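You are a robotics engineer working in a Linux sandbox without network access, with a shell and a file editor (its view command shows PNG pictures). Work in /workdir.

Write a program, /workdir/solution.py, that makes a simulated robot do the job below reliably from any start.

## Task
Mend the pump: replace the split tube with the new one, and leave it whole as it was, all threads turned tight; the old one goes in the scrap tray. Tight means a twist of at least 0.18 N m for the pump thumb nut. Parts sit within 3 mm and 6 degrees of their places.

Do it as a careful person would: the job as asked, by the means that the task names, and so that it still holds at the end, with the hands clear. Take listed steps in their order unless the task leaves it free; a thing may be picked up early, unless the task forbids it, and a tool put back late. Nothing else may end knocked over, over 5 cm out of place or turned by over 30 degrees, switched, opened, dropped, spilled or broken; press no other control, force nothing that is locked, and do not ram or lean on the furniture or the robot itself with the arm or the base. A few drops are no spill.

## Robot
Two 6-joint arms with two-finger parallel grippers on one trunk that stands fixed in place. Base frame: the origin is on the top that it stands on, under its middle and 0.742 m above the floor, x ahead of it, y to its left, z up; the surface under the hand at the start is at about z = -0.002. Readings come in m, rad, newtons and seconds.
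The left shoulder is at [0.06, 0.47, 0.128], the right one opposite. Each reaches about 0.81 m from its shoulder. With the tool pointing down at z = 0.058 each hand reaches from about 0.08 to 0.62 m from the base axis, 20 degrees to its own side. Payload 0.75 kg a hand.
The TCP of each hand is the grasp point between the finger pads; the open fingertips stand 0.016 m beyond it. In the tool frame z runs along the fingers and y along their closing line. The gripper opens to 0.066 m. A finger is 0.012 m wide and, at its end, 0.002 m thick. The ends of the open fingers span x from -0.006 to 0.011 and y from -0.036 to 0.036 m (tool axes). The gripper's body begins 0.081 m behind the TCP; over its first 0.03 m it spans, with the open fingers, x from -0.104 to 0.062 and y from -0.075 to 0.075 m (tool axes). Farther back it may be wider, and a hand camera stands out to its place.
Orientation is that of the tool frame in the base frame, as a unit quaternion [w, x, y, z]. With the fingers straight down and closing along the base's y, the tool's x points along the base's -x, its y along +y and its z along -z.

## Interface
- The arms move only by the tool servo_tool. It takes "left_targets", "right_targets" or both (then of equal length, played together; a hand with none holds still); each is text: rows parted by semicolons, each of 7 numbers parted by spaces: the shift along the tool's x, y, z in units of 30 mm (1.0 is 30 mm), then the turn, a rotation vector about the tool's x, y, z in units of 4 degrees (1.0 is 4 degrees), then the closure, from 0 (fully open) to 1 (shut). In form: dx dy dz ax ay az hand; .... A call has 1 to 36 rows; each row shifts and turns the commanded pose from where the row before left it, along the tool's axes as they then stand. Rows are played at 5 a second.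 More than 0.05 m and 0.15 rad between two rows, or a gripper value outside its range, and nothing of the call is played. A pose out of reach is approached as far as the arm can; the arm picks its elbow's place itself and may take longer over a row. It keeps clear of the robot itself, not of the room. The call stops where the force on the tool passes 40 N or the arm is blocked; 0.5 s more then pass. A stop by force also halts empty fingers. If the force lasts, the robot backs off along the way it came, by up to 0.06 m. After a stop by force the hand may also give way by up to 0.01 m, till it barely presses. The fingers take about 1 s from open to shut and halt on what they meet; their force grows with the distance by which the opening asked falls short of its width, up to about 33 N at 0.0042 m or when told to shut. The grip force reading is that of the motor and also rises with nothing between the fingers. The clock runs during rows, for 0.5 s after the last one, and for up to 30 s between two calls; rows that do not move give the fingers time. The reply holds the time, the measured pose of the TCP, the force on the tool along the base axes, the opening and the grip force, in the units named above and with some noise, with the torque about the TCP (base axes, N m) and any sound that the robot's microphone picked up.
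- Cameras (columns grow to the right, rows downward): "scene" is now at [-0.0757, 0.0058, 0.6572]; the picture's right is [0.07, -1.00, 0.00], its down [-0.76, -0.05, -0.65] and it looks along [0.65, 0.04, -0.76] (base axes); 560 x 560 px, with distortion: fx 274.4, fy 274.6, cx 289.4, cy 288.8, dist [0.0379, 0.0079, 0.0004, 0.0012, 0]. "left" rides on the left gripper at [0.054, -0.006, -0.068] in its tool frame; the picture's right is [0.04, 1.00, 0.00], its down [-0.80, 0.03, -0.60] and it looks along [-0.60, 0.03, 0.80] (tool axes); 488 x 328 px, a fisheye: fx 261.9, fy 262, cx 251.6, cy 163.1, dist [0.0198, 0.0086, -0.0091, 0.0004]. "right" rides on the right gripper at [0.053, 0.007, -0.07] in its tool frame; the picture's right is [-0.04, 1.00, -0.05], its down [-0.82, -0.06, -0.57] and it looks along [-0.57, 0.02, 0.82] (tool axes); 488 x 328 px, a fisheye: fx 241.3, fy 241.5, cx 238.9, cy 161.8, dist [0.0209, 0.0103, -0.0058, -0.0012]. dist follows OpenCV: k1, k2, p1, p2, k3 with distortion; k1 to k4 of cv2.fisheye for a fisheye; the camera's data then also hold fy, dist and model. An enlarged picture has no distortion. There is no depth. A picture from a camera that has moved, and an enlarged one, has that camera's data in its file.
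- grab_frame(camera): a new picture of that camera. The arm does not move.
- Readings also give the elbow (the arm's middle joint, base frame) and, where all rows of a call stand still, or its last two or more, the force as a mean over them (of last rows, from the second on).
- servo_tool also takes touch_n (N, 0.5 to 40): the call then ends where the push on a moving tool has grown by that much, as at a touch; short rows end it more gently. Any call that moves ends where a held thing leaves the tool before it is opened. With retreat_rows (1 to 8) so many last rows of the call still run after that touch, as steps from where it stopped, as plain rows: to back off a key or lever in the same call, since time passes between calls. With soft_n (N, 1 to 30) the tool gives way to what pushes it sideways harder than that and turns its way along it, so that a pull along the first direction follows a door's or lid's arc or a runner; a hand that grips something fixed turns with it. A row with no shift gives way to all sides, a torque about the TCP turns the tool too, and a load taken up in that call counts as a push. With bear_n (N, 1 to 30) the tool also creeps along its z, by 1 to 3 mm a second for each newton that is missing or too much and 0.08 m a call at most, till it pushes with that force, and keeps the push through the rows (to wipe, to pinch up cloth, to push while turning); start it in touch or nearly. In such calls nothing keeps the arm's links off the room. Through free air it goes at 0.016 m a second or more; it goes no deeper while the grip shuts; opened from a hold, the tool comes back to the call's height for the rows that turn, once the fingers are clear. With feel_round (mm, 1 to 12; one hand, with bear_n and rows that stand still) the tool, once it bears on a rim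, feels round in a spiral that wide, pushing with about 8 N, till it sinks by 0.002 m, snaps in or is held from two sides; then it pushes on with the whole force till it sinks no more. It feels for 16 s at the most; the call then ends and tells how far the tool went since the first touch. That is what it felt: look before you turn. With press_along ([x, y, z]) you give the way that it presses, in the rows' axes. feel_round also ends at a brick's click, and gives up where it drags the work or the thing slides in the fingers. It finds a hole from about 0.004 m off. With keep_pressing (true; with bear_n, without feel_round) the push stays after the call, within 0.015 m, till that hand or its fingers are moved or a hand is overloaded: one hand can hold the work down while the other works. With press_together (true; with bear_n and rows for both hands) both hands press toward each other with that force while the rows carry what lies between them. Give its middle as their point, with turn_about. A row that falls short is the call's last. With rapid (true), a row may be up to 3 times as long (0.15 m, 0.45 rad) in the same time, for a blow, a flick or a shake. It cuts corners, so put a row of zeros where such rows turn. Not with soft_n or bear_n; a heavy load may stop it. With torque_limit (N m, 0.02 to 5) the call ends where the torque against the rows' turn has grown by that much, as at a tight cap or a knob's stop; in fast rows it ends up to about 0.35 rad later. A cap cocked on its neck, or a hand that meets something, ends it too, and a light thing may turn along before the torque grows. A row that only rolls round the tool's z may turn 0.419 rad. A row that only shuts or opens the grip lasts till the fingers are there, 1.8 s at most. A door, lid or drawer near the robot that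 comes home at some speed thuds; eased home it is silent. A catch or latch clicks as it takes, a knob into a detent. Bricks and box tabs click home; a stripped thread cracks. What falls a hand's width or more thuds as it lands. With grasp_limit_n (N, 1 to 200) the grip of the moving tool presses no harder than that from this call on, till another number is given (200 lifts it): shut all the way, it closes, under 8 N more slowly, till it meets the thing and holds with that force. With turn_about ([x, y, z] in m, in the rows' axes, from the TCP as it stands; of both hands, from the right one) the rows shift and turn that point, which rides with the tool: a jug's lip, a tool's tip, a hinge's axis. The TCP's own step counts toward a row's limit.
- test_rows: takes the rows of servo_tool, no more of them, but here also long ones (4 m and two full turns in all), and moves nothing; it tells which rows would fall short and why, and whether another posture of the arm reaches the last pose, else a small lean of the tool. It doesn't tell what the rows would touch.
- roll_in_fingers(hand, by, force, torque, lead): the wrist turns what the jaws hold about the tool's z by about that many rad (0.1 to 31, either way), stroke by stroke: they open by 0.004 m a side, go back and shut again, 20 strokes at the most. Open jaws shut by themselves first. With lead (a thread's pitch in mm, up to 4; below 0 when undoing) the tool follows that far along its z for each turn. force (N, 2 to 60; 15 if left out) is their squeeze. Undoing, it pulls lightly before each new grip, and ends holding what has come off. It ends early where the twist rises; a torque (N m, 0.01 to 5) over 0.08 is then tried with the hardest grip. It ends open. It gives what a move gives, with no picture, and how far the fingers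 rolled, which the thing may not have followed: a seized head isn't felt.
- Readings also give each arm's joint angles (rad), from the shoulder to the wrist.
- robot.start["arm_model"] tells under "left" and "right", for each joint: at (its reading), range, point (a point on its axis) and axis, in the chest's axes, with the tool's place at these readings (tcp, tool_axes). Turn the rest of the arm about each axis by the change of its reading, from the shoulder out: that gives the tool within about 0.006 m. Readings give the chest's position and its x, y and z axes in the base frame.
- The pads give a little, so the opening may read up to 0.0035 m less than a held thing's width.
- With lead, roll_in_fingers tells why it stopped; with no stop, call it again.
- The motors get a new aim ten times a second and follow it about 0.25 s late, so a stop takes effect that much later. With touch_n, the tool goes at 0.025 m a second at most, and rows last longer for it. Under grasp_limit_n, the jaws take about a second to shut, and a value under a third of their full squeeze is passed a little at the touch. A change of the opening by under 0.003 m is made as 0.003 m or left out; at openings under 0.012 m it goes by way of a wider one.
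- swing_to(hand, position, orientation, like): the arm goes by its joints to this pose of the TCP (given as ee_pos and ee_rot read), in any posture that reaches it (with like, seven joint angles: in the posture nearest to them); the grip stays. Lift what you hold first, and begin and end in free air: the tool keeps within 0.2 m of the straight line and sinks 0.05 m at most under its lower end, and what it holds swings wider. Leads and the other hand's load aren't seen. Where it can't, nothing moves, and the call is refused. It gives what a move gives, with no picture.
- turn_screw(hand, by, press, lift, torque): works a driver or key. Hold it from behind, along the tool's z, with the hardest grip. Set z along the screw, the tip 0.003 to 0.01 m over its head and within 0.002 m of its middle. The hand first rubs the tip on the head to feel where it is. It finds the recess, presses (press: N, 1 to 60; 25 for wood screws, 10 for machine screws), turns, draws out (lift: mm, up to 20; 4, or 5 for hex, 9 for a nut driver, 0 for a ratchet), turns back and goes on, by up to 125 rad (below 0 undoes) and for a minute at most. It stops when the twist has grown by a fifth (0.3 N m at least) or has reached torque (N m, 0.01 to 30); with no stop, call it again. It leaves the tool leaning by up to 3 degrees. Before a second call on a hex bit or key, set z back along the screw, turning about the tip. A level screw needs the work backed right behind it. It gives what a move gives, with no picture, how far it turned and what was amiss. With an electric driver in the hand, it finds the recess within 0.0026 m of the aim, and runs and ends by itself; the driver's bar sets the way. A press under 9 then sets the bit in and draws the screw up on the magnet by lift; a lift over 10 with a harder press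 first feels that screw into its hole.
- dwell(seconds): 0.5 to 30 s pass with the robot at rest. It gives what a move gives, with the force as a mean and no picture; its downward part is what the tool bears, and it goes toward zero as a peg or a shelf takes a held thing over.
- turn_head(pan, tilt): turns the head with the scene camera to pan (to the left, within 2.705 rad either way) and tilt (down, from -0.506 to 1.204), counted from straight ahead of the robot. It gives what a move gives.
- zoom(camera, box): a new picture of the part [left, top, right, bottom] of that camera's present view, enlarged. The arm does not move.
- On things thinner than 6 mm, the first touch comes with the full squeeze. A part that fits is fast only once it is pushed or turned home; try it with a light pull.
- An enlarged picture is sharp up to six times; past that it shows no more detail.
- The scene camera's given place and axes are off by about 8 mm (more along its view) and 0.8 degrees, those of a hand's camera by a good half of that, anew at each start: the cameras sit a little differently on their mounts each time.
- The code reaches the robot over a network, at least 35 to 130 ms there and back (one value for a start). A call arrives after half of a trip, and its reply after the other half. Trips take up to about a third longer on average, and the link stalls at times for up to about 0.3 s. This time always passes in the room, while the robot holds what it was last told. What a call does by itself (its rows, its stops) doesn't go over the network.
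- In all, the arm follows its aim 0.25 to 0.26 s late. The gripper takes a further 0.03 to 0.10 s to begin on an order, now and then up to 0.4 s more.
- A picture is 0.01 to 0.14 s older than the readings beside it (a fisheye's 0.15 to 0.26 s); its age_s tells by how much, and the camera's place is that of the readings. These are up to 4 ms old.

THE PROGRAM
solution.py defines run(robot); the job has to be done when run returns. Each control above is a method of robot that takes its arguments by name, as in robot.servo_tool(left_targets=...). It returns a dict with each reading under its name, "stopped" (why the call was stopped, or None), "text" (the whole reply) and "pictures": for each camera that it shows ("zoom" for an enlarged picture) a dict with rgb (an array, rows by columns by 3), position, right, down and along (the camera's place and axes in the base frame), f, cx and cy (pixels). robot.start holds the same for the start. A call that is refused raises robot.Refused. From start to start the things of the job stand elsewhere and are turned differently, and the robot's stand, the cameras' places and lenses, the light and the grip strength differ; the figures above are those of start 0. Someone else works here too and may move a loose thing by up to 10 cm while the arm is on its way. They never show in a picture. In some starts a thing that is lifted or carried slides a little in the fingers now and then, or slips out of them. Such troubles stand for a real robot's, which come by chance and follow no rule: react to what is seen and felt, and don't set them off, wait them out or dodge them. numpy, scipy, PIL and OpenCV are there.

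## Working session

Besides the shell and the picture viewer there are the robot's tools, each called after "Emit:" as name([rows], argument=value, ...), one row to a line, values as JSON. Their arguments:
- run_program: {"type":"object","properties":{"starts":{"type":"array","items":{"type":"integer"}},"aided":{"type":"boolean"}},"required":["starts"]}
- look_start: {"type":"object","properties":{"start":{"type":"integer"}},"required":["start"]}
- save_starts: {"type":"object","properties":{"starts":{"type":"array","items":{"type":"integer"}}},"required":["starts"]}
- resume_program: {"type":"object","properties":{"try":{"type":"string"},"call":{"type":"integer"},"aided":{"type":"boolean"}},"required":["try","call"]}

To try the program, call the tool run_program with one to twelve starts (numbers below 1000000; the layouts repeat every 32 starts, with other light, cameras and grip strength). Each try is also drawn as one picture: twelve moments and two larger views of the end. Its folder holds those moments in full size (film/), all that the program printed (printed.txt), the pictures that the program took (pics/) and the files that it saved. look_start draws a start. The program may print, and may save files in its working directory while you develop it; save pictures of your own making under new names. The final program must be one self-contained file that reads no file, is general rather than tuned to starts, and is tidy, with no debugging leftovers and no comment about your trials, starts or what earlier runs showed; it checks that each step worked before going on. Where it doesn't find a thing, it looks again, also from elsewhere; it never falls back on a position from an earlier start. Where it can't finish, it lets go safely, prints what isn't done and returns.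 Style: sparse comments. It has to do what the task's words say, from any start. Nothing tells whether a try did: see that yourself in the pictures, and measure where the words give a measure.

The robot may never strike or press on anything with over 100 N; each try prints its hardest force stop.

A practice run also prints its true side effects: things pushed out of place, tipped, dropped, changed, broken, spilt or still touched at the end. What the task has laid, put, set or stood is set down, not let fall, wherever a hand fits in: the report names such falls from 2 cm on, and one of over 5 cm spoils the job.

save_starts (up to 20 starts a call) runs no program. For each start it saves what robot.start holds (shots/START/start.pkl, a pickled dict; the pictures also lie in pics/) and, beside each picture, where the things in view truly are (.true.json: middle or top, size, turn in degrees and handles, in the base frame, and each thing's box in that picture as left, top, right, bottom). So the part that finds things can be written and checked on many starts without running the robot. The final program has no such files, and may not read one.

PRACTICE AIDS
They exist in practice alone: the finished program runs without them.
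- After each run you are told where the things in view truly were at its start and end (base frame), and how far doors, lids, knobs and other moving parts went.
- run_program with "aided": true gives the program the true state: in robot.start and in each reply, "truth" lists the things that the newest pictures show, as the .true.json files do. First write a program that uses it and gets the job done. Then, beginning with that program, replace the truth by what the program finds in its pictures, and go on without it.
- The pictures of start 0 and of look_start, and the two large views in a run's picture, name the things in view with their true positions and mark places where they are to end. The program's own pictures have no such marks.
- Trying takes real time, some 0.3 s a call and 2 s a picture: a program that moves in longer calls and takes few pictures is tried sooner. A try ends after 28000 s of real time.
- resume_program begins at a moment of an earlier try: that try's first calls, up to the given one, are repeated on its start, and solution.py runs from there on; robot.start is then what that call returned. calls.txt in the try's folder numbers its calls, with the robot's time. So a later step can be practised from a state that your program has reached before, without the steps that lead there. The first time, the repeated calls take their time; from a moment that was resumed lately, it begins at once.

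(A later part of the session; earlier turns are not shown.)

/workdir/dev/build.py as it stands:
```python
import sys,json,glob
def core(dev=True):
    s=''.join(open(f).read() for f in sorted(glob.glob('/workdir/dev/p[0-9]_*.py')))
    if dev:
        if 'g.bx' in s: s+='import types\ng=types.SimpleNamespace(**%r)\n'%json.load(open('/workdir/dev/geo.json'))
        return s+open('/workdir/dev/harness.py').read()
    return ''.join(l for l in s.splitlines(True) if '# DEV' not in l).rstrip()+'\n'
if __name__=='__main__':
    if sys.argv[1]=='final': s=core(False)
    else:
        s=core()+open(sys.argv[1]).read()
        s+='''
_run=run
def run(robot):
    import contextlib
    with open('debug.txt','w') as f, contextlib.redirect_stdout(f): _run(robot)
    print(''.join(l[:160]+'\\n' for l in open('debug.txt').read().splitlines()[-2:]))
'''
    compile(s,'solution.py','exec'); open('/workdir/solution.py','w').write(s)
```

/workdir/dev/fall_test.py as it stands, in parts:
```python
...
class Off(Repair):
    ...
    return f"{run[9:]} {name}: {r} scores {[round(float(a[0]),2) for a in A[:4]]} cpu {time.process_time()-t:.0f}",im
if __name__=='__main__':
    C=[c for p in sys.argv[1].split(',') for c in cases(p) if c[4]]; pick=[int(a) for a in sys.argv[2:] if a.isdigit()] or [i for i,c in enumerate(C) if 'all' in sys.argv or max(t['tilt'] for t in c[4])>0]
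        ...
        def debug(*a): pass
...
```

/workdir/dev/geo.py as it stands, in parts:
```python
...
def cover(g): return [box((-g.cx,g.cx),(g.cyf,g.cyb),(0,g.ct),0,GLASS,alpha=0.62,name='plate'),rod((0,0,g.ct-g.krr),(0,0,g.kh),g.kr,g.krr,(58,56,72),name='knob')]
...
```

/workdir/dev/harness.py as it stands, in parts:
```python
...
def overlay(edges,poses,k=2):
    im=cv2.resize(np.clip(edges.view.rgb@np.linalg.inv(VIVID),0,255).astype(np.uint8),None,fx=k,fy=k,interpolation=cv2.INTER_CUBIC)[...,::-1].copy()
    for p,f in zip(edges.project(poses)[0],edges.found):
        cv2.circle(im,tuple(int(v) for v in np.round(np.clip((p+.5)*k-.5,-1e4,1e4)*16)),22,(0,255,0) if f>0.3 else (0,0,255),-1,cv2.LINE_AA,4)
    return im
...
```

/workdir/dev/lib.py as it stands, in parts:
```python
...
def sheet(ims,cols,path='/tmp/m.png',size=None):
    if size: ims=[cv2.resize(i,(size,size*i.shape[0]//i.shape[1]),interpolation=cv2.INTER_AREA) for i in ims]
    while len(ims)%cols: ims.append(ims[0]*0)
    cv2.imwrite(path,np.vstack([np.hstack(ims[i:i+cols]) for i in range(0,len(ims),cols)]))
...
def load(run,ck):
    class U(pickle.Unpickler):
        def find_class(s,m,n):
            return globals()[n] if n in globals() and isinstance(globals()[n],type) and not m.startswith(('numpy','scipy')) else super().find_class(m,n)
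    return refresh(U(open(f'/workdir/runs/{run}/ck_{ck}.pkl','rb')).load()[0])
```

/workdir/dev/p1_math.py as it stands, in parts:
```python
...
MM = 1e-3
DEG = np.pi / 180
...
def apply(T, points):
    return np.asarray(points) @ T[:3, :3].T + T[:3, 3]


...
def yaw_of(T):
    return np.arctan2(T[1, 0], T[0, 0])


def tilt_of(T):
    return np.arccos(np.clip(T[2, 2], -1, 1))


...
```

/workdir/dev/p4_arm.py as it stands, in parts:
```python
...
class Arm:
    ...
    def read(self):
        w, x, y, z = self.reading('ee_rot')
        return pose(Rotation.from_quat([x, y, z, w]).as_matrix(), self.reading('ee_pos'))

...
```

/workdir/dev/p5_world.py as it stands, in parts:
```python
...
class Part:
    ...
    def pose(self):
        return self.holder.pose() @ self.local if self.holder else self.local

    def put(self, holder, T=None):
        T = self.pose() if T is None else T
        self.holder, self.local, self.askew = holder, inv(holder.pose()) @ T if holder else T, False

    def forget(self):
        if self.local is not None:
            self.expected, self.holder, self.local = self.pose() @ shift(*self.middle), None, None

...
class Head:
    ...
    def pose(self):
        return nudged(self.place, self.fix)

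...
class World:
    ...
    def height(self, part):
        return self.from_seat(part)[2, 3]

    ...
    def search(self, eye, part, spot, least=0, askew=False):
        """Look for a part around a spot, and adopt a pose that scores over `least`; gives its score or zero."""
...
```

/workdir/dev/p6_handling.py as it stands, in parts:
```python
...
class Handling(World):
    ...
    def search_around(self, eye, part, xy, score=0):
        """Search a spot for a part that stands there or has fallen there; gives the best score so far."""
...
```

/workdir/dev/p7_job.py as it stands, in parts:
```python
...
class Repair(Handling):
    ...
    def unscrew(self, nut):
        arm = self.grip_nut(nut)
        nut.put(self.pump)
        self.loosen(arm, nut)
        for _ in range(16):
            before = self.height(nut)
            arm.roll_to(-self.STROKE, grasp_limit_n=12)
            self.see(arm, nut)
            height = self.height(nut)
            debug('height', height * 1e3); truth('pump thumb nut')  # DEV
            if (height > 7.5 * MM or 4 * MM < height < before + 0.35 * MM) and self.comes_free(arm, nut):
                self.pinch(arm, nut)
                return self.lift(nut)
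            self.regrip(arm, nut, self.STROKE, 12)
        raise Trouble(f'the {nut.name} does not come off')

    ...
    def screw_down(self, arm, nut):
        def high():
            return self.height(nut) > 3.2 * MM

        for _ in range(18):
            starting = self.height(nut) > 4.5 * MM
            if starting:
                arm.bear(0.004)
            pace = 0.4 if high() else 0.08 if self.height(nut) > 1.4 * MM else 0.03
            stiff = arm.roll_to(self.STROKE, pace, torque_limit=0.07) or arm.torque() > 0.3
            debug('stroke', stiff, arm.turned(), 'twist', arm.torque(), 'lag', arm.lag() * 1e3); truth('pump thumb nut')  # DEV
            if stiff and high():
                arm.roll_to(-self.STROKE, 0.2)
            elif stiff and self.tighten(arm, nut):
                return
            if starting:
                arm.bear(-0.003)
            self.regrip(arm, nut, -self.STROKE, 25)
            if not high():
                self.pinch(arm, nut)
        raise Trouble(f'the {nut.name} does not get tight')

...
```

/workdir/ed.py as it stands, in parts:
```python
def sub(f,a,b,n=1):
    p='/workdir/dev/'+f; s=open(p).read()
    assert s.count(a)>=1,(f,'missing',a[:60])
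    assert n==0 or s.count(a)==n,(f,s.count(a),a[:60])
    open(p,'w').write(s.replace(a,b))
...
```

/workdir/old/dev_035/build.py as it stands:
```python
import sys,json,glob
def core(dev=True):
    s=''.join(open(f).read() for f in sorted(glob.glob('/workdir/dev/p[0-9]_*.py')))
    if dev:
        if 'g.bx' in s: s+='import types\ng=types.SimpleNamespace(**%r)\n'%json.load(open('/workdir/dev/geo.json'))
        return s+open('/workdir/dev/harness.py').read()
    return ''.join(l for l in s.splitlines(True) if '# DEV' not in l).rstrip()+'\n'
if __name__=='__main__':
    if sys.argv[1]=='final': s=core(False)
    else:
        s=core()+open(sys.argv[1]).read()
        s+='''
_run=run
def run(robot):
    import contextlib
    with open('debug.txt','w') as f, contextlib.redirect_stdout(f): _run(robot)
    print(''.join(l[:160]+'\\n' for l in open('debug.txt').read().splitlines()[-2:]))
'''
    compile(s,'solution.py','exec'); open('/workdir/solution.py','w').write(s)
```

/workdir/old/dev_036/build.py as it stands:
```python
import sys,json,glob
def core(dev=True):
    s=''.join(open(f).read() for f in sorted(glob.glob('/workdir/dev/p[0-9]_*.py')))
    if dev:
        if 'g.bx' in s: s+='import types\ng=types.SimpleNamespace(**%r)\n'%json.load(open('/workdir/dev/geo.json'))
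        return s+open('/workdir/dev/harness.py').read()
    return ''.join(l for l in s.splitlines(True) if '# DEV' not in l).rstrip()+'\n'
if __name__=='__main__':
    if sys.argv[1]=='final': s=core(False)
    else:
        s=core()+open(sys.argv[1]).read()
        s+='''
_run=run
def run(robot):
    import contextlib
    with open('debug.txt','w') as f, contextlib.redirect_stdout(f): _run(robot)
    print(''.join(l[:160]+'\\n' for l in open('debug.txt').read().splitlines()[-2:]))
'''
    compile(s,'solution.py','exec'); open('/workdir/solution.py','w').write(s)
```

View /tmp/m.png

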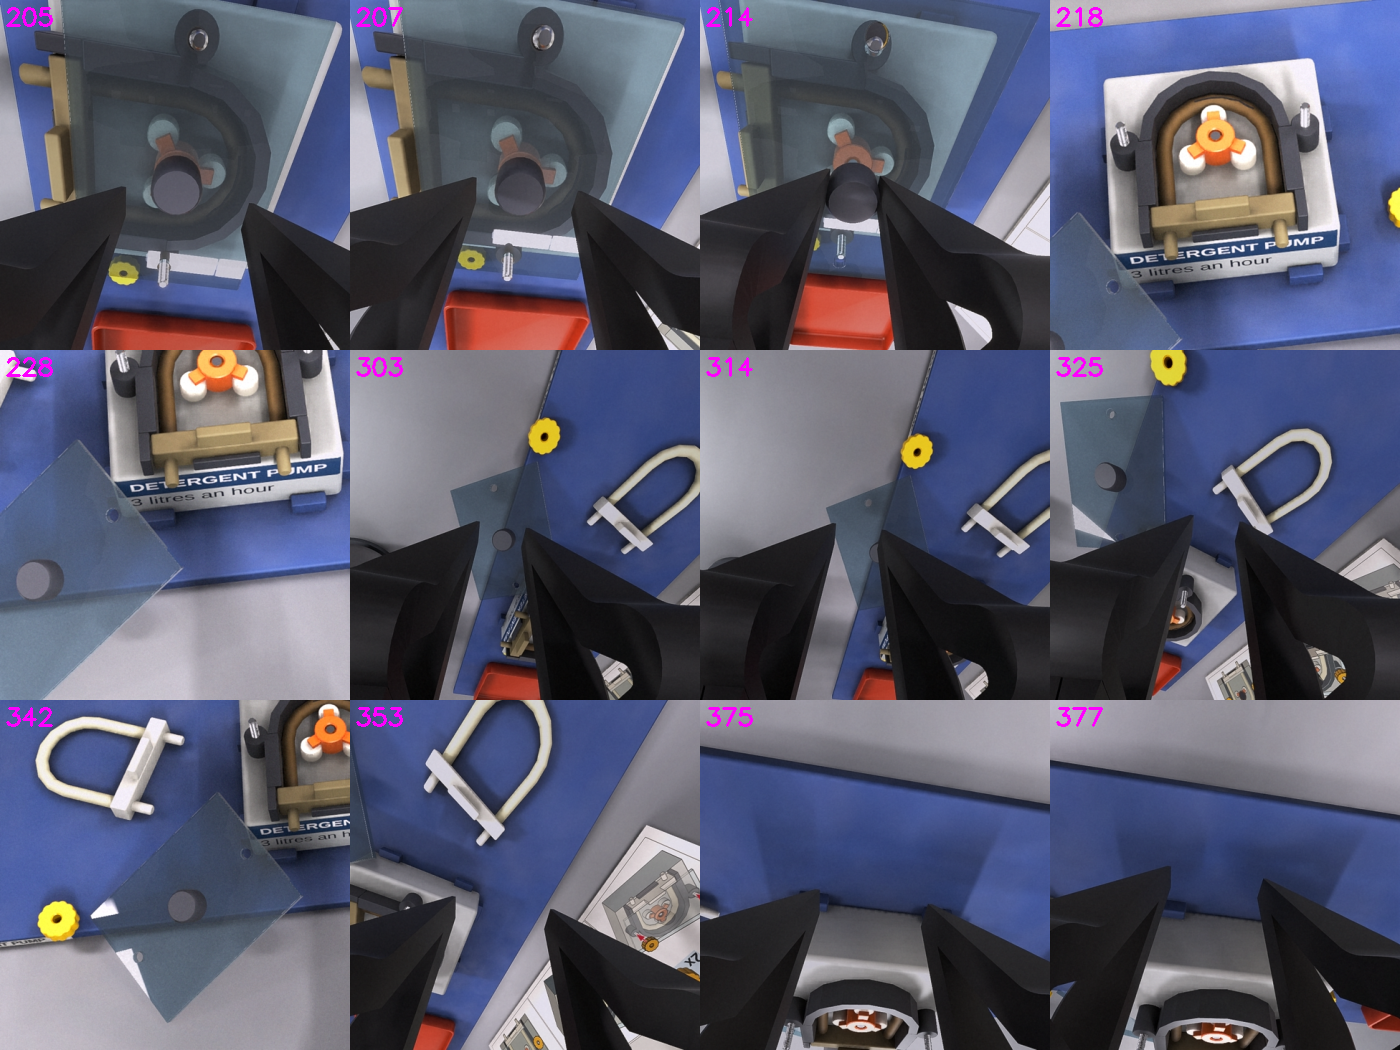

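```bash
cd /workdir && for t in 10 12 13; do echo "--- t$t"; cat dev/t$t.py; done; grep -n "# DEV" dev/p*.py | cut -c1-220; cat ed.py; cat dr.py
```

```text
--- t10
def trial(R):
    w=Repair(R); ok=w.persist(w.survey); compare(w); checkpoint(w,'s0')
    for k,(step,part,_) in enumerate(w.steps()):
        if ok: debug('STEP',step.__name__,part.name); ok=w.persist(step,part); checkpoint(w,f's{k+1}')
    w.persist(w.let_go); debug('ALL DONE' if ok else 'GAVE UP')
--- t12
def trial(R):
    w=restore(CK); nut=w.nuts[1]
    def st(tag):
        tcp=arm.read()[:3,3]; t=min(R.fresh['pump thumb nut'],key=lambda t:norm(tcp-t['centre']))
        debug('X',tag,'q6 %.1f'%(arm.reading('joint angles')[6]/DEG),'T %.2f'%arm.torque(),'gap %.1f'%(arm.gap()*1e3),'yaw',t['yaw'],t['centre'],'tcp',tcp*1e3)
    def rel():
        w.see(arm,nut); debug('X in tool',(inv(arm.pose())@nut.pose())[:3,3]*1e3)
    def again(dx,h=4.5,turn=0):
        arm.aim=arm.joints(); arm.grip(0.036); arm.roll_to(turn); w.see(arm,nut)
        arm.settle(shift(z=(h-4.5)*MM)@w.on_nut(arm,nut,arm.turned())@shift(-dx*MM),spread(0.5,1,3,30),tries=5); arm.grip(0,grasp_limit_n=200); rel(); st('gripped')
    arm=w.grip_nut(nut); nut.put(w.pump); rel(); st('start')
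    for k in range(16):
        arm.roll(-0.035); st('loosen')
    for lim in (0.1,0.2,0.25,0.3):
        st('lim %.2f %s'%(lim,arm.roll(1.0,0.03,torque_limit=lim)))
    again(2.5,3.5)
    for lim in (0.2,0.3,0.35,0.4,0.45,0.5):
        st('lim %.2f %s'%(lim,arm.roll(0.6,0.03,torque_limit=lim)))
    for k in range(12):
        arm.roll(-0.06,0.02); st('loosen')
--- t13
# drops injected by the harness
import random
def trial(R):
    rng=random.Random(int(R.start['left_ee_pos'][0]*1e4+R.start['left_wrist_force'][0]*10)+SEED)
    w=Repair(R) if 'CK' not in globals() else restore(CK); S=dict(left=None,part=None,on=False)
    send,lift,release,find,feel=Arm.send,Handling.lift,Handling.release,Handling.find,Handling.feel_in
    def send2(arm,aims,**o):
        p=S['part']
        if S['on'] and S['left'] is not None and p.holder is arm:
            if len(aims)>=S['left']:
                n,S['left'],S['on']=S['left'],None,False
                send(arm,list(aims)[:n],**o); debug('DROP',p.name,'at',(inv(w.pump.pose())@p.pose())[:3,3]*1e3)
                arm.grip(arm.gap()+0.006); arm.grip(arm.gap()+0.004); arm.rise(0.025); arm.grip(0); truth(TRUE[p.name]); raise Trouble('DROPPED')
            S['left']-=len(aims)
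        return send(arm,aims,**o)
    def lift2(s,p): S['on']=True; return lift(s,p)
    def release2(s,*a): S['on']=False; return release(s,*a)
    def feel2(s,*a): S['on']=False; return feel(s,*a)
    def find2(s,p):
        try: find(s,p)
        except Trouble: raise RuntimeError('NOT FOUND '+p.name)
        debug('FOUND',p.name,p.askew,apply(p.pose(),p.middle)*1e3,'yaw %.0f tilt %.0f'%(yaw_of(p.pose())/DEG,tilt_of(p.pose())/DEG)); truth(TRUE[p.name])
    tiles=World.tiles
    Arm.send,Handling.lift,Handling.release,Handling.find,Handling.feel_in=send2,lift2,release2,find2,feel2
    ok=True
    if 'CK' not in globals(): ok=w.persist(w.survey); checkpoint(w,'s0')
    World.tiles=lambda s,n:tiles(s,n)[:4]
    for k,(step,part,_) in list(enumerate(w.steps()))[globals().get('FIRST',0):globals().get('LAST',8)]:
        S.update(part=part,left=rng.randint(8,30) if k>=2 else None,on=False)
        if ok: debug('STEP',step.__name__,part.name); ok=w.persist(step,part); checkpoint(w,f's{k+1}')
    w.persist(w.let_go); debug('ALL DONE' if ok else 'GAVE UP')
SEED=1
dev/p2_vision.py:46:        self.tag = np.c_[e, at % 1]  # DEV
dev/p2_vision.py:127:                    rows[-1] = np.c_[rows[-1], np.full(len(P), shapes[i].index(solid)), solid.tag]  # DEV
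dev/p2_vision.py:142:        self.tag = A[ok, 13:]  # DEV
dev/p4_arm.py:194:            debug('settle', error / spread(1, 1, 1, 1), (self.aim - self.joints()) * 1e3)  # DEV
dev/p4_arm.py:247:            debug('lower', (before - self.height()) * 1e3, 'lag', self.lag() * 1e3, 'xy', (self.pose() @ shift(z=TIP))[:2, 3] * 1e3, 'F', self.reading('wrist_force'))  # DEV
dev/p5_world.py:216:        debug_fit(self, sight, edges, place(x), x.reshape(-1, 6) * sigma)  # DEV
dev/p5_world.py:296:        debug('search', part.name, askew, spot * 1e3, [(round(float(s), 2), round(yaw_of(T) / DEG), round(tilt_of(T) / DEG)) for s, T in guesses[:5]])  # DEV
dev/p5_world.py:326:        debug('mount', arm.side, edges.score(), x * sigma / spread(1, 1, 1, 1))  # DEV
dev/p5_world.py:358:        debug('calibrated', self.scale, self.left.offsets / DEG, self.right.offsets / DEG, self.pump.local[:3, 3] * 1e3, 'res', np.abs(solution.fun[29:]).reshape(-1, 6).max(1))  # DEV
dev/p6_handling.py:160:        debug('plan', part.name, self.arms[side].side, 'cost', (first + last).min(), 'grasp', grasp, 'to', places[place][:3, 3] * 1e3)  # DEV
dev/p6_handling.py:180:        debug('came down', miss(goal @ shift(z=TIP), arm.pose() @ shift(z=TIP)) / spread(1, 1, 1, 1))  # DEV
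dev/p6_handling.py:185:        debug('took', part.name, arm.gap(), arm.reading('grasp_force'), miss(goal, arm.pose()) / spread(1, 1, 1, 1))  # DEV
dev/p6_handling.py:219:        debug('touched', part.name, (part.pose() - place)[:3, 3] * 1e3)  # DEV
dev/p6_handling.py:265:            debug('inserted', part.name, untwist(self.from_seat(part)) / spread(1, 1, 1, 1))  # DEV
dev/p6_handling.py:280:            debug('aligned', part.name, untwist(self.from_seat(part)) / spread(1, 1, 1, 1))  # DEV
dev/p6_handling.py:292:        checkpoint(self, 'over_' + part.name)  # DEV
dev/p7_job.py:77:        debug('regrip', arm.gap() * 1e3, arm.reading('grasp_force'), 'height', self.height(nut) * 1e3, 'in tool', (inv(arm.pose()) @ nut.pose())[:3, 3] * 1e3, 'tips', (arm.height() - TIP - (self.pump.pos
dev/p7_job.py:87:        debug('lifted', self.height(nut) * 1e3, 'lag', arm.lag() * 1e3)  # DEV
dev/p7_job.py:99:            debug('loosened', arm.torque())  # DEV
dev/p7_job.py:113:            debug('height', height * 1e3); truth('pump thumb nut')  # DEV
dev/p7_job.py:128:            debug('tighten', arm.torque()); truth('pump thumb nut')  # DEV
dev/p7_job.py:143:            debug('stroke', stiff, arm.turned(), 'twist', arm.torque(), 'lag', arm.lag() * 1e3); truth('pump thumb nut')  # DEV
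dev/p7_job.py:194:        debug('seated', part.name, untwist(T) / spread(1, 1, 1, 1))  # DEV
dev/p7_job.py:210:        checkpoint(self, 'on_' + nut.name)  # DEV
dev/p7_job.py:269:                    compare(self)  # DEV
dev/p7_job.py:274:                checkpoint(self, 'trouble%d' % DEV['rec'].calls)  # DEV
def sub(f,a,b,n=1):
    p='/workdir/dev/'+f; s=open(p).read()
    assert s.count(a)>=1,(f,'missing',a[:60])
    assert n==0 or s.count(a)==n,(f,s.count(a),a[:60])
    open(p,'w').write(s.replace(a,b))
def between(f,a,b,new):
    p='/workdir/dev/'+f; s=open(p).read(); i=s.index(a); j=s.index(b,i+1) if b else len(s)
    open(p,'w').write(s[:i]+new+s[j:])
M,V,S,A,W,H,J='p1_math.py p2_vision.py p3_shapes.py p4_arm.py p5_world.py p6_handling.py p7_job.py'.split()
import sys,re,glob
for f in sorted(glob.glob(f'/workdir/runs/{sys.argv[1]}*/debug.txt')):
    print('==',f.split('/')[-2]); L=open(f).read().split('\n'); on=False
    for i,l in enumerate(L):
        l=re.sub(r' +',' ',l); l=re.sub(r'(\d)\.\d?(?=[ \]])',r'\1',l)
        if ' DROP ' in l:
            on=True; m=next((m for m in L[i:] if 'TRUTH' in m),'xxx []'); t=eval(m[m.index(' [',3):])
            print(re.sub(r' \d+s\]',']',l),'->',[([round(1e3*x) for x in a[0]],int(a[1]),a[2]) for a in t])
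        elif on and ' FOUND ' in l: print('   ',l.split('FOUND')[1])
        elif l.startswith('Setback') and 'DROPPED' not in l: print('    !',l[9:70])
        elif 'GAVE UP' in l or 'ALL DONE' in l or 'Error' in l: print('   ',l[:80])
```

```bash
cd /workdir && python3 dev/build.py dev/t10.py && df -h /workdir | tail -1
```

```text
/dev/vda        252G   24G   58G  29% /
```

Emit:
run_program(starts=[28,29], aided=true)

```text
start 28: the program ran to its end; ended at 1300 s after 665 calls; force stops 0; side effects: none; picture: runs/038_start28/film.png
truly, at the start (base frame, m): pump rotor middle [0.273, 0.044, 0.065], turned -84.0 degrees; new tube middle [0.282, 0.22, 0.02], turned -16.0 degrees; pump cover middle [0.268, 0.043, 0.084], turned -84.0 degrees; pump thumb nut middle [0.263, 0.095, 0.088], turned -114.0 degrees; pump thumb nut middle [0.274, -0.008, 0.086], turned -84.0 degrees; split tube middle [0.252, 0.041, 0.071], turned -84.0 degrees; scrap tray top [0.317, -0.197, 0.009], turned 96.0 degrees; detergent pump middle [0.268, 0.043, 0.05], turned -84.0 degrees; scrap tray middle [0.317, -0.197, 0.018], turned 96.0 degrees; detergent pump board middle [0.287, 0.045, 0.005], turned -84.0 degrees; detergent pump leaflet middle [0.553, 0.053, 0.127], turned -84.0 degrees
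truly, at the end (base frame, m): pump rotor middle [0.272, 0.043, 0.065], turned -85.0 degrees; new tube middle [0.252, 0.04, 0.071], turned -85.0 degrees; pump cover middle [0.267, 0.042, 0.084], turned -85.0 degrees; pump thumb nut middle [0.264, 0.094, 0.086], turned -50.0 degrees; pump thumb nut middle [0.273, -0.009, 0.086], turned 102.0 degrees; split tube middle [0.32, -0.192, 0.024], turned -84.0 degrees; scrap tray top [0.317, -0.197, 0.009], turned 96.0 degrees; scrap tray middle [0.317, -0.197, 0.018], turned 96.0 degrees; detergent pump middle [0.268, 0.042, 0.05], turned -85.0 degrees; detergent pump board middle [0.287, 0.044, 0.005], turned -84.0 degrees; detergent pump leaflet middle [0.553, 0.053, 0.127], turned -84.0 degrees
[665 1300s] ALL DONE
[665 1300s] real time 2289 cpu 48

start 29: the program ran to its end; ended at 1451 s after 827 calls; force stops 0; side effects: none; picture: runs/038_start29/film.png
truly, at the start (base frame, m): pump rotor middle [0.201, -0.043, 0.069], turned -77.0 degrees; new tube middle [0.214, 0.155, 0.024], turned -14.0 degrees; pump cover middle [0.197, -0.044, 0.089], turned -77.0 degrees; pump thumb nut middle [0.185, 0.006, 0.091], turned -154.0 degrees; pump thumb nut middle [0.209, -0.095, 0.091], turned 6.0 degrees; split tube middle [0.181, -0.048, 0.075], turned -77.0 degrees; scrap tray top [0.248, -0.289, 0.013], turned 98.0 degrees; scrap tray middle [0.248, -0.289, 0.022], turned 98.0 degrees; detergent pump leaflet middle [0.493, -0.1, 0.131], turned -76.0 degrees; detergent pump middle [0.197, -0.044, 0.054], turned -77.0 degrees; detergent pump board middle [0.215, -0.04, 0.009], turned -77.0 degrees
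truly, at the end (base frame, m): pump rotor middle [0.201, -0.043, 0.069], turned -78.0 degrees; new tube middle [0.182, -0.049, 0.075], turned -78.0 degrees; pump cover middle [0.197, -0.044, 0.089], turned -78.0 degrees; pump thumb nut middle [0.186, 0.006, 0.09], turned -83.0 degrees; pump thumb nut middle [0.209, -0.095, 0.09], turned 36.0 degrees; split tube middle [0.252, -0.287, 0.028], turned -172.0 degrees; scrap tray top [0.248, -0.289, 0.013], turned 98.0 degrees; scrap tray middle [0.248, -0.289, 0.022], turned 98.0 degrees; detergent pump leaflet middle [0.493, -0.1, 0.131], turned -76.0 degrees; detergent pump middle [0.197, -0.044, 0.054], turned -78.0 degrees; detergent pump board middle [0.215, -0.04, 0.009], turned -77.0 degrees
[827 1451s] ALL DONE
[827 1451s] real time 2592 cpu 56
```

```bash
cd /workdir && cp old/final_036.py solution.py && grep -n Setback runs/038_start2[89]/debug.txt | cut -c1-170; ls runs/038_start28 runs/038_start29 | grep trouble
```

```text
runs/038_start29/debug.txt:184:Setback: the left nut does not come off.
ck_trouble145.pkl
```

```bash
cd /workdir && awk '/STEP take_off left nut/,/Setback/' runs/038_start29/debug.txt | grep -v "settle\| fit \|REPLY\|lower" | sed 's/  */ /g' | cut -c1-190 | head -90
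```

```text
[32 41s] STEP take_off left nut
[38 54s] came down [-1.4 0.7 -0.9 0.3 0.3 0.1]
[40 58s] took left nut 0.024 33.000 [-0. 0.4 0. 0.3 -0.1 -0. ]
[41 62s] loosened -0.123
[43 64s] height 0.866
[43 64s] TRUTH pump thumb nut [([0.185, 0.007, 0.092], 12.0, 0, [0.085, 0.099]), ([0.208, -0.094, 0.091], 6.0, 0, [0.084, 0.098])]
[47 73s] regrip 25.100 9.800 height 0.700 in tool [-0.4 -0.3 20.3] tips 5.029
[49 77s] height 1.113
[49 77s] TRUTH pump thumb nut [([0.185, 0.007, 0.092], -22.0, 0, [0.086, 0.099]), ([0.209, -0.094, 0.091], 6.0, 0, [0.084, 0.098])]
[54 86s] regrip 25.100 10.100 height 1.151 in tool [ 0.6 -0.7 20.1] tips 5.226
[56 90s] height 1.722
[56 90s] TRUTH pump thumb nut [([0.185, 0.007, 0.093], -57.0, 0, [0.086, 0.1]), ([0.209, -0.094, 0.091], 6.0, 0, [0.084, 0.098])]
[60 98s] regrip 25.400 9.600 height 1.929 in tool [-0.8 -0.4 19.9] tips 5.850
[62 102s] height 2.598
[62 102s] TRUTH pump thumb nut [([0.185, 0.007, 0.094], -91.0, 0, [0.087, 0.101]), ([0.208, -0.094, 0.091], 6.0, 0, [0.084, 0.098])]
[69 115s] regrip 25.100 9.700 height 2.689 in tool [ 0.7 -0.3 17.9] tips 4.594
[71 118s] height 3.317
[71 118s] TRUTH pump thumb nut [([0.185, 0.007, 0.095], -124.0, 0, [0.088, 0.102]), ([0.209, -0.094, 0.091], 6.0, 0, [0.084, 0.098])]
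[78 135s] regrip 25.100 10.100 height 3.501 in tool [-0.3 -0.7 19.2] tips 6.693
[80 138s] height 3.466
[80 138s] TRUTH pump thumb nut [([0.185, 0.007, 0.095], -158.0, 0, [0.088, 0.102]), ([0.209, -0.094, 0.091], 6.0, 0, [0.084, 0.098])]
[84 149s] regrip 25.100 10.000 height 3.513 in tool [ 0.1 -0.3 19.4] tips 6.871
[86 153s] height 3.643
[86 153s] TRUTH pump thumb nut [([0.185, 0.007, 0.095], 169.0, 0, [0.088, 0.102]), ([0.209, -0.094, 0.091], 6.0, 0, [0.084, 0.098])]
[90 160s] regrip 25.400 10.100 height 3.656 in tool [-0.6 -0.7 19.2] tips 6.855
[92 164s] height 3.770
[92 164s] TRUTH pump thumb nut [([0.185, 0.007, 0.095], 135.0, 0, [0.088, 0.102]), ([0.209, -0.094, 0.091], 6.0, 0, [0.084, 0.098])]
[96 172s] regrip 25.100 9.900 height 3.931 in tool [ 0.2 -0.7 19.5] tips 7.388
[98 175s] height 3.891
[98 175s] TRUTH pump thumb nut [([0.185, 0.007, 0.095], 103.0, 0, [0.088, 0.102]), ([0.209, -0.094, 0.091], 6.0, 0, [0.084, 0.098])]
[102 185s] regrip 25.100 9.400 height 3.813 in tool [-1. -0.9 19.6] tips 7.454
[104 188s] height 3.735
[104 188s] TRUTH pump thumb nut [([0.185, 0.007, 0.095], 69.0, 0, [0.088, 0.102]), ([0.209, -0.094, 0.091], 6.0, 0, [0.084, 0.098])]
[108 196s] regrip 25.100 9.700 height 3.660 in tool [-0.1 -0.2 19.9] tips 7.606
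[110 200s] height 3.725
[110 200s] TRUTH pump thumb nut [([0.185, 0.007, 0.096], 34.0, 0, [0.089, 0.103]), ([0.209, -0.095, 0.091], 6.0, 0, [0.084, 0.098])]
[114 209s] regrip 25.400 10.000 height 3.790 in tool [-0.5 -0.5 20.4] tips 8.208
[116 212s] height 3.699
[116 212s] TRUTH pump thumb nut [([0.185, 0.006, 0.095], 0.0, 0, [0.088, 0.102]), ([0.209, -0.095, 0.091], 6.0, 0, [0.084, 0.098])]
[120 221s] regrip 25.100 10.000 height 3.693 in tool [ 0.1 0. 20.6] tips 8.326
[122 225s] height 3.962
[122 225s] TRUTH pump thumb nut [([0.185, 0.007, 0.095], -34.0, 0, [0.088, 0.102]), ([0.208, -0.094, 0.091], 6.0, 0, [0.084, 0.098])]
[126 233s] regrip 24.800 10.000 height 3.999 in tool [-0.1 0.1 20.2] tips 8.207
[128 236s] height 3.514
[128 236s] TRUTH pump thumb nut [([0.185, 0.006, 0.095], -70.0, 0, [0.088, 0.102]), ([0.208, -0.094, 0.091], 6.0, 0, [0.084, 0.098])]
[132 244s] regrip 24.800 10.100 height 3.535 in tool [-0.2 -0.7 20.3] tips 7.867
[134 248s] height 3.738
[134 248s] TRUTH pump thumb nut [([0.185, 0.007, 0.095], -102.0, 0, [0.088, 0.102]), ([0.208, -0.094, 0.091], 6.0, 0, [0.084, 0.098])]
[138 256s] regrip 25.400 10.100 height 3.669 in tool [-0.4 -0.2 20.5] tips 8.168
[140 260s] height 3.717
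[140 260s] TRUTH pump thumb nut [([0.185, 0.007, 0.095], -137.0, 0, [0.088, 0.102]), ([0.208, -0.094, 0.091], 6.0, 0, [0.084, 0.098])]
[145 269s] regrip 25.100 9.600 height 3.969 in tool [-0.3 -0.3 20.3] tips 8.255
Setback: the left nut does not come off.
```

```bash
cd /workdir && cat > /tmp/h.py <<'E'
import re,glob,sys
for f in sorted(sum([glob.glob(f'/workdir/runs/{p}*/debug.txt') for p in sys.argv[1:]],[])):
    out=[];cur=None
    for l in open(f):
        if ' STEP ' in l:
            cur=[] if 'nut' in l else None
            if cur is not None: out.append(cur)
            off='take_off' in l
        elif cur is not None:
            m=re.search(r'\] height (\S+)',l) if off else re.search(r'regrip .* height (\S+)',l)
            if m: cur.append('%.1f'%float(m.group(1)))
            if 'lifted' in l: cur.append('L')
            m=re.search(r'inserted \w+ nut \[(.*)\]',l)
            if m: cur.append('i'+m.group(1).split()[2])
    print(f.split('/')[-2][:3],f.split('/')[-2][9:],' | '.join(' '.join(c[-6:] if k<2 else c[:5]) for k,c in enumerate(out)))
E
python3 /tmp/h.py 029 035 038
```

```text
029 128 3.4 4.2 4.9 5.8 5.8 L | 2.6 3.4 4.1 5.0 5.4 L | i6.1 5.9 5.0 4.0 3.3 | i5.6 6.2 5.3 4.3 3.4
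029 129 2.3 3.0 3.8 4.7 5.1 L | 2.5 3.1 3.9 4.7 4.8 L | i13.5 i5.6 5.8 4.9 3.9 | i4.9 5.8 5.1 4.3 3.5
029 130 2.1 3.0 3.9 4.3 4.2 L | 2.0 2.8 3.7 4.4 4.6 L | i4.7 4.7 3.7 2.7 1.8 | i4.6 4.0 3.3 2.5 1.6
029 131 2.9 3.7 4.5 5.2 5.0 L | 2.3 3.1 3.9 4.7 5.0 L | i5.1 5.7 4.9 3.9 2.9 | i5. 5.7 4.9 3.8 2.9
029 133 5.0 5.9 6.4 6.6 5.7 L | 2.7 3.4 4.2 5.0 5.4 L | i5.5 6.3 5.6 4.6 3.6 | i5.4 6.4 5.9 5.1 4.4
029 134 3.2 4.0 4.8 5.7 5.7 L | 3.1 4.0 4.9 5.5 6.1 L | i6. 5.4 4.4 3.5 2.7 | i5.7 5.9 4.9 4.0 3.1
029 136 3.7 4.6 5.2 6.0 5.4 L | 3.1 4.0 4.8 5.3 5.8 L | i5.7 5.7 4.7 3.8 2.9 | i5.8 5.7 4.7 3.7 2.8
029 137 1.8 2.7 3.5 4.5 4.4 L | 2.2 3.1 3.9 4.5 4.7 L | i15.8 i4.8 4.6 3.4 2.3 | i4. 4.7 3.9 3.0 2.2
029 140 4.2 5.1 5.6 6.1 5.7 L | 2.4 3.3 4.2 5.2 5.5 L | i5.3 5.1 4.2 3.3 2.4 | i5.7 5.9 4.9 3.9 3.0
029 141 3.4 4.3 5.2 6.0 6.3 L | 4.7 5.6 6.4 6.9 6.4 L | i6.6 6.8 5.8 4.7 3.8 | i6.3 6.5 5.5 4.5 3.6
029 142 3.1 3.9 4.5 5.9 5.1 L | 3.1 3.9 4.5 5.3 4.5 L | i4.8 4.9 3.9 2.9 2.0 | i4.9 5.1 4.2 3.3 2.4
029 143 1.7 2.5 3.2 4.2 4.6 L | 3.1 4.0 4.6 5.0 4.9 L | i4.6 4.9 3.9 3.0 1.9 | i4.7 4.8 3.9 2.9 2.0
035 192 3.5 4.3 5.1 6.0 5.4 L | 3.9 4.7 5.3 5.8 5.9 L | i5.6 6.4 5.6 4.7 3.8 | i12.4 i5.8 6.2 5.3 4.2
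035 193 2.8 3.6 4.4 5.2 5.3 L | 2.4 3.1 3.9 4.7 5.0 L | i5.5 6.2 5.2 4.2 3.1 | i5.6 5.9 5.0 4.1 3.2
035 194 1.5 2.2 3.0 3.8 4.2 L | 1.4 2.0 2.8 3.7 4.1 L | i13.1 i4.3 5.1 4.3 3.3 | i4.8 5.3 4.5 3.6 2.4
035 195 1.9 2.7 3.6 4.5 4.9 L | 3.2 4.0 4.9 5.8 5.5 L | i5.2 5.9 5.0 3.8 2.7 | i5.3 5.9 5.0 4.2 3.2
035 196 6.0 6.4 5.7 6.2 5.2 L | 3.1 3.9 4.8 5.5 5.7 L | i12.5 i4.9 5.0 4.3 3.5 | i5.9 6.1 5.2 4.4 3.5
035 198 3.0 3.9 4.8 5.3 5.7 L | 3.1 3.9 4.8 5.6 5.9 L | i5.8 5.9 5.1 4.1 3.2 | i13.5 i5.8 6.1 5.3 4.5
035 199 3.3 4.3 5.2 5.7 5.9 L | 4.2 5.1 5.9 6.5 6.4 L | i6. 6.1 5.1 4.0 3.1 | i6.3 6.4 5.4 4.4 3.4
035 200 2.6 3.5 4.4 5.3 5.3 L | 3.1 4.0 4.8 5.6 5.8 L | i5.7 5.8 4.9 3.9 2.9 | i5.7 5.4 4.6 3.8 2.9
035 202 2.1 3.0 3.8 4.5 4.2 L | 2.2 3.1 3.9 4.6 4.5 L | i16.6 i12.6 i4.1 3.4 2.6 | i4.4 4.8 4.1 3.4 2.6
035 203 1.5 2.3 3.1 3.9 4.2 L | 2.3 3.0 3.7 4.6 4.1 L | i5.5 4.3 3.5 2.8 2.2 | i4.5 4.9 4.0 3.1 2.2
035 205 4.5 5.4 6.2 6.7 6.6 L | 4.2 5.2 6.0 6.5 6.5 L | i6.6 6.3 4.5 3.9 3.3 | i14. i6.6 7.2 6.9 6.0
035 207 2.8 3.6 4.6 5.1 4.6 L | 2.3 3.2 4.0 4.4 4.7 L | i4.6 5.0 4.0 3.1 2.1 | i4.5 5.2 4.4 3.5 2.6
038 28 3.7 4.6 5.4 6.1 5.7 L | 5.3 5.8 6.3 6.9 5.7 L | i5.8 5.9 5.0 4.1 3.1 | i5.1 6.4 5.9 5.0 4.1
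038 29 4.0 3.5 3.7 3.7 4.3 L | 3.6 4.1 4.2 4.3 4.1 L | i4.2 4.3 3.4 2.4 1.6 | i4.1 4.9 3.9 2.9 2.0
```

```bash
cd /workdir && python3 - <<'E'
from ed import *
sub(J,"4 * MM < height < before + 0.35 * MM","2.5 * MM < height < before + 0.35 * MM")
sub(J,"starting = self.height(nut) > 4.5 * MM","starting = high()")
E
cat > dev/c28.py <<'E'
exec(open('/workdir/dev/fall_test.py').read().split("if __name__")[0])
def run_pics(run,a,b):
    calls=[int(l.split()[0]) for l in open(f'/workdir/runs/{run}/calls.txt') if l.strip().endswith('zoom')]
    files=sorted(glob.glob(f'/workdir/runs/{run}/pics/*_zoom.png'),key=lambda f:int(f.split('/')[-1].split('_')[0]))
    return [dict(json.load(open(f[:-3]+'json')),rgb=cv2.imread(f)[...,::-1].copy()) for c,f in zip(calls,files) if a<=c<=b]
def world28():
    w=load('038_start28','s2'); w.__class__=Off; w.pics=run_pics('037_start28',218,301); DEV['all']=[]
    for a in w.arms: a.base[2]+=1
    w.cover.put(None); w.head.fix=np.zeros(6); return w
if __name__=='__main__':
    w=world28(); p=w.cover; ims=[]
    for xy in ((0.2,0.08),(0.154,0.138),(0.11,0.14)):
        p.forget(); DEV['all']=[]; t=time.process_time()
        s=w.search_around(w.head,p,np.array(xy)); print('SCORE',s,time.process_time()-t)
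        if s: print(apply(p.pose(),p.middle)*1e3,yaw_of(p.pose())/DEG,tilt_of(p.pose())/DEG)
        A=sorted(DEV['all'],key=lambda a:-a[0]); ims.append(overlay(*A[0][1:],k=1))
    sheet(ims,3,size=520)
E
python3 dev/c28.py | sed 's/  */ /g' | cut -c1-170
```

```text
 search cover False [200. 80. 10.2] [(0.36, -174, 0), (0.33, -84, 0), (0.26, -4, 0), (0.25, -104, 0), (0.25, -144, 0)]
 fit 1 scene 0.19 cam [ 0. 0. -0.7 0. 0. 0. ] cover 0.19 [-2.6 2.4 0. 0. 0. 3.5]
 fit 2 scene 0.38 cam [ 0. 0. -1. 0. 0. 0.] cover 0.38 [ 5.4 19.3 0. 0. 0. 3.2]
 search cover True [200. 80. 10.2] [(0.34, -80, 30), (0.33, -95, 30), (0.33, -81, 30), (0.33, -84, 0), (0.32, -85, 15)]
 fit 3 scene 0.25 cam [ 0. 0. -0.3 0. 0. 0. ] cover 0.25 [-2. 0.3 0.5 -5.6 3. 3.9]
 search cover True [200. 80. 82.7] [(0.33, -76, 30), (0.32, -78, 30), (0.32, -88, 30), (0.31, -117, 30), (0.31, -67, 30)]
 fit 4 scene 0.21 cam [0. 0. 3.8 0. 0. 0. ] cover 0.21 [ -1.5 5.1 -9.1 21.8 -1.3 -10.3]
 fit 5 scene 0.19 cam [0. 0. 1.3 0. 0. 0. ] cover 0.19 [ 2.3 1.4 -0.7 -0.1 14. 8.5]
 fit 6 scene 0.21 cam [ 0. 0. -0.4 0. 0. 0. ] cover 0.21 [ -8.5 5.1 4.7 -13.6 0.8 -5.9]
 fit 7 scene 0.21 cam [0. 0. 0.3 0. 0. 0. ] cover 0.21 [ 0.4 -1.5 -0.5 2.1 1.3 0.8]
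 fit 8 scene 0.23 cam [0. 0. 4.5 0. 0. 0. ] cover 0.23 [ 5.7 -5.3 -7.1 1.7 0.3 -0.6]
 fit 9 scene 0.26 cam [0. 0. 0.3 0. 0. 0. ] cover 0.26 [ 0. 4. 0.1 -2.3 -5.6 1.2]
SCORE 0 7.8745848469999995
 search cover False [154. 138. 10.2] [(0.36, -84, 0), (0.33, -34, 0), (0.32, -44, 0), (0.3, -174, 0), (0.27, -4, 0)]
 fit 10 scene 0.27 cam [ 0. 0. -0.7 0. 0. 0. ] cover 0.27 [-3.6 -1.9 0. 0. 0. -0. ]
 fit 11 scene 0.29 cam [ 0. 0. -13. 0. 0. 0.] cover 0.29 [-11.5 -5.1 0. 0. 0. -10. ]
 search cover True [154. 138. 10.2] [(0.39, -83, 15), (0.38, -84, 15), (0.37, -80, 30), (0.36, -84, 0), (0.36, -45, 15)]
 fit 12 scene 0.36 cam [ 0. 0. -7.8 0. 0. 0. ] cover 0.36 [ 1.3 -5. 13.2 5.7 -3.5 1.3]
 fit 13 scene 0.27 cam [0. 0. 1.9 0. 0. 0. ] cover 0.27 [-1.8 1.3 -4.6 7.9 7.3 4.7]
 fit 14 scene 0.50 cam [0. 0. 6. 0. 0. 0.] cover 0.50 [ -6.7 1.7 -9.1 -0.3 -17.6 -2.3]
 fit 15 scene 0.34 cam [0. 0. 0.1 0. 0. 0. ] cover 0.34 [-1.8 -3.5 -1.2 -5.6 -3.4 2.6]
 fit 16 scene 0.13 cam [0. 0. 1.8 0. 0. 0. ] cover 0.13 [-11.8 -0.2 3.7 -15. -1.1 -3.1]
SCORE 0.503368628700448 4.832905787
[161. 134.8 25.7] -51.54048671316882 25.557620715770494
 search cover False [110. 140. -0.7] [(0.29, -62, 0), (0.26, -82, 0), (0.25, -92, 0), (0.25, -2, 0), (0.24, -52, 0)]
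 fit 17 scene 0.10 cam [ 0. 0. -0.6 0. 0. 0. ] cover 0.10 [-4.9 -4.1 0. 0. 0. 1.9]
 fit 18 scene 0.13 cam [0. 0. 2.1 0. 0. 0. ] cover 0.13 [-4.1 2.2 0. 0. 0. 0.6]
 fit 19 scene 0.23 cam [0. 0. 1.2 0. 0. 0. ] cover 0.23 [-4.1 11.7 0. 0. 0. 0.6]
 search cover True [110. 140. -0.7] [(0.42, -88, 30), (0.37, -76, 30), (0.36, -16, 30), (0.33, -46, 30), (0.33, -62, 15)]
 fit 20 scene 0.26 cam [ 0. 0. -7.9 0. 0. 0. ] cover 0.26 [-15.9 10. 23.2 -10.9 4.1 -12.3]
 fit 21 scene 0.09 cam [ 0. 0. -5.8 0. 0. 0. ] cover 0.09 [-1. 17.8 16.2 -4.9 1. 2.4]
 fit 22 scene 0.27 cam [ 0. 0. -2.5 0. 0. 0. ] cover 0.27 [-4. 1.3 3. 3.6 -3.6 4.2]
 fit 23 scene 0.63 cam [ 0. 0. -1.9 0. 0. 0. ] cover 0.63 [-18.7 -1. 7.3 3.5 -11.2 9.9]
 fit 24 scene 0.22 cam [0. 0. 2.7 0. 0. 0. ] cover 0.22 [13.7 -3.8 -0.3 -7.7 -6.6 0.1]
 fit 25 scene 0.27 cam [ 0. 0. -0.9 0. 0. 0. ] cover 0.27 [-5.1 -3.8 0.5 -0.5 -3.4 -5.7]
SCORE 0.631089793919337 4.813226009000001
[153.8 135.9 30.5] -53.83056582106289 26.663954449071294
```

View /tmp/m.png

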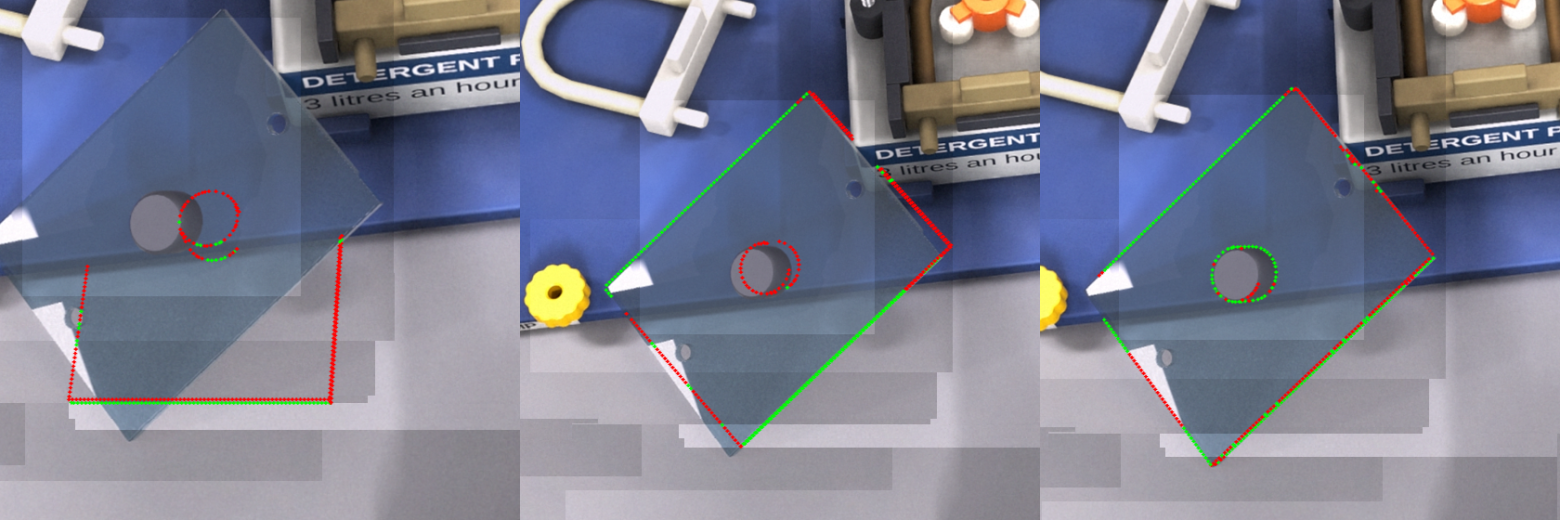

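```bash
cd /workdir && python3 - <<'E'
import json,glob
run='037_start28'
L=[l.split() for l in open(f'runs/{run}/calls.txt')]
files=sorted(glob.glob(f'runs/{run}/pics/*_zoom.json'),key=lambda f:int(f.split('/')[-1].split('_')[0]))
it=iter(files); out=[]; last=None
for l in L:
    k='s'
    if l[-1]=='zoom':
        p=json.load(open(next(it)))['position']; k='H' if p[2]>.6 else 'h(%d,%d,%d)'%tuple(round(100*v) for v in p)
    if k!=last and int(l[0])>213: out.append(f'{l[0]}{k}')
    last=k
print(' '.join(out))
E
```

```text
214h(26,9,19) 215s 218H 302s 303h(11,23,23) 313s 314h(9,24,23) 324s 325h(19,23,23) 341s 342H 352s 353h(29,20,26) 354s 356H 366s 367h(32,22,23) 374s 375h(45,8,14) 376s 377h(43,8,12) 378s 385H 467s 468h(41,17,21) 469s 471H 545s 546h(33,9,24) 554s 556h(35,-12,19) 557s 559H 641s 642h(29,-18,24) 653s 654h(31,-21,24) 665s 667h(33,9,23) 675s 677h(19,-24,24) 688s 690h(21,10,24) 702s 704h(29,-33,24) 713s 714h(17,-35,24) 717s 719h(31,22,23) 721s 723h(9,-25,24) 726s 728h(19,23,23) 730s 732h(28,-43,24) 734s 736h(9,24,23) 739s 740h(29,33,23) 742s 743h(18,35,23) 747s 748h(28,43,23) 750s
```

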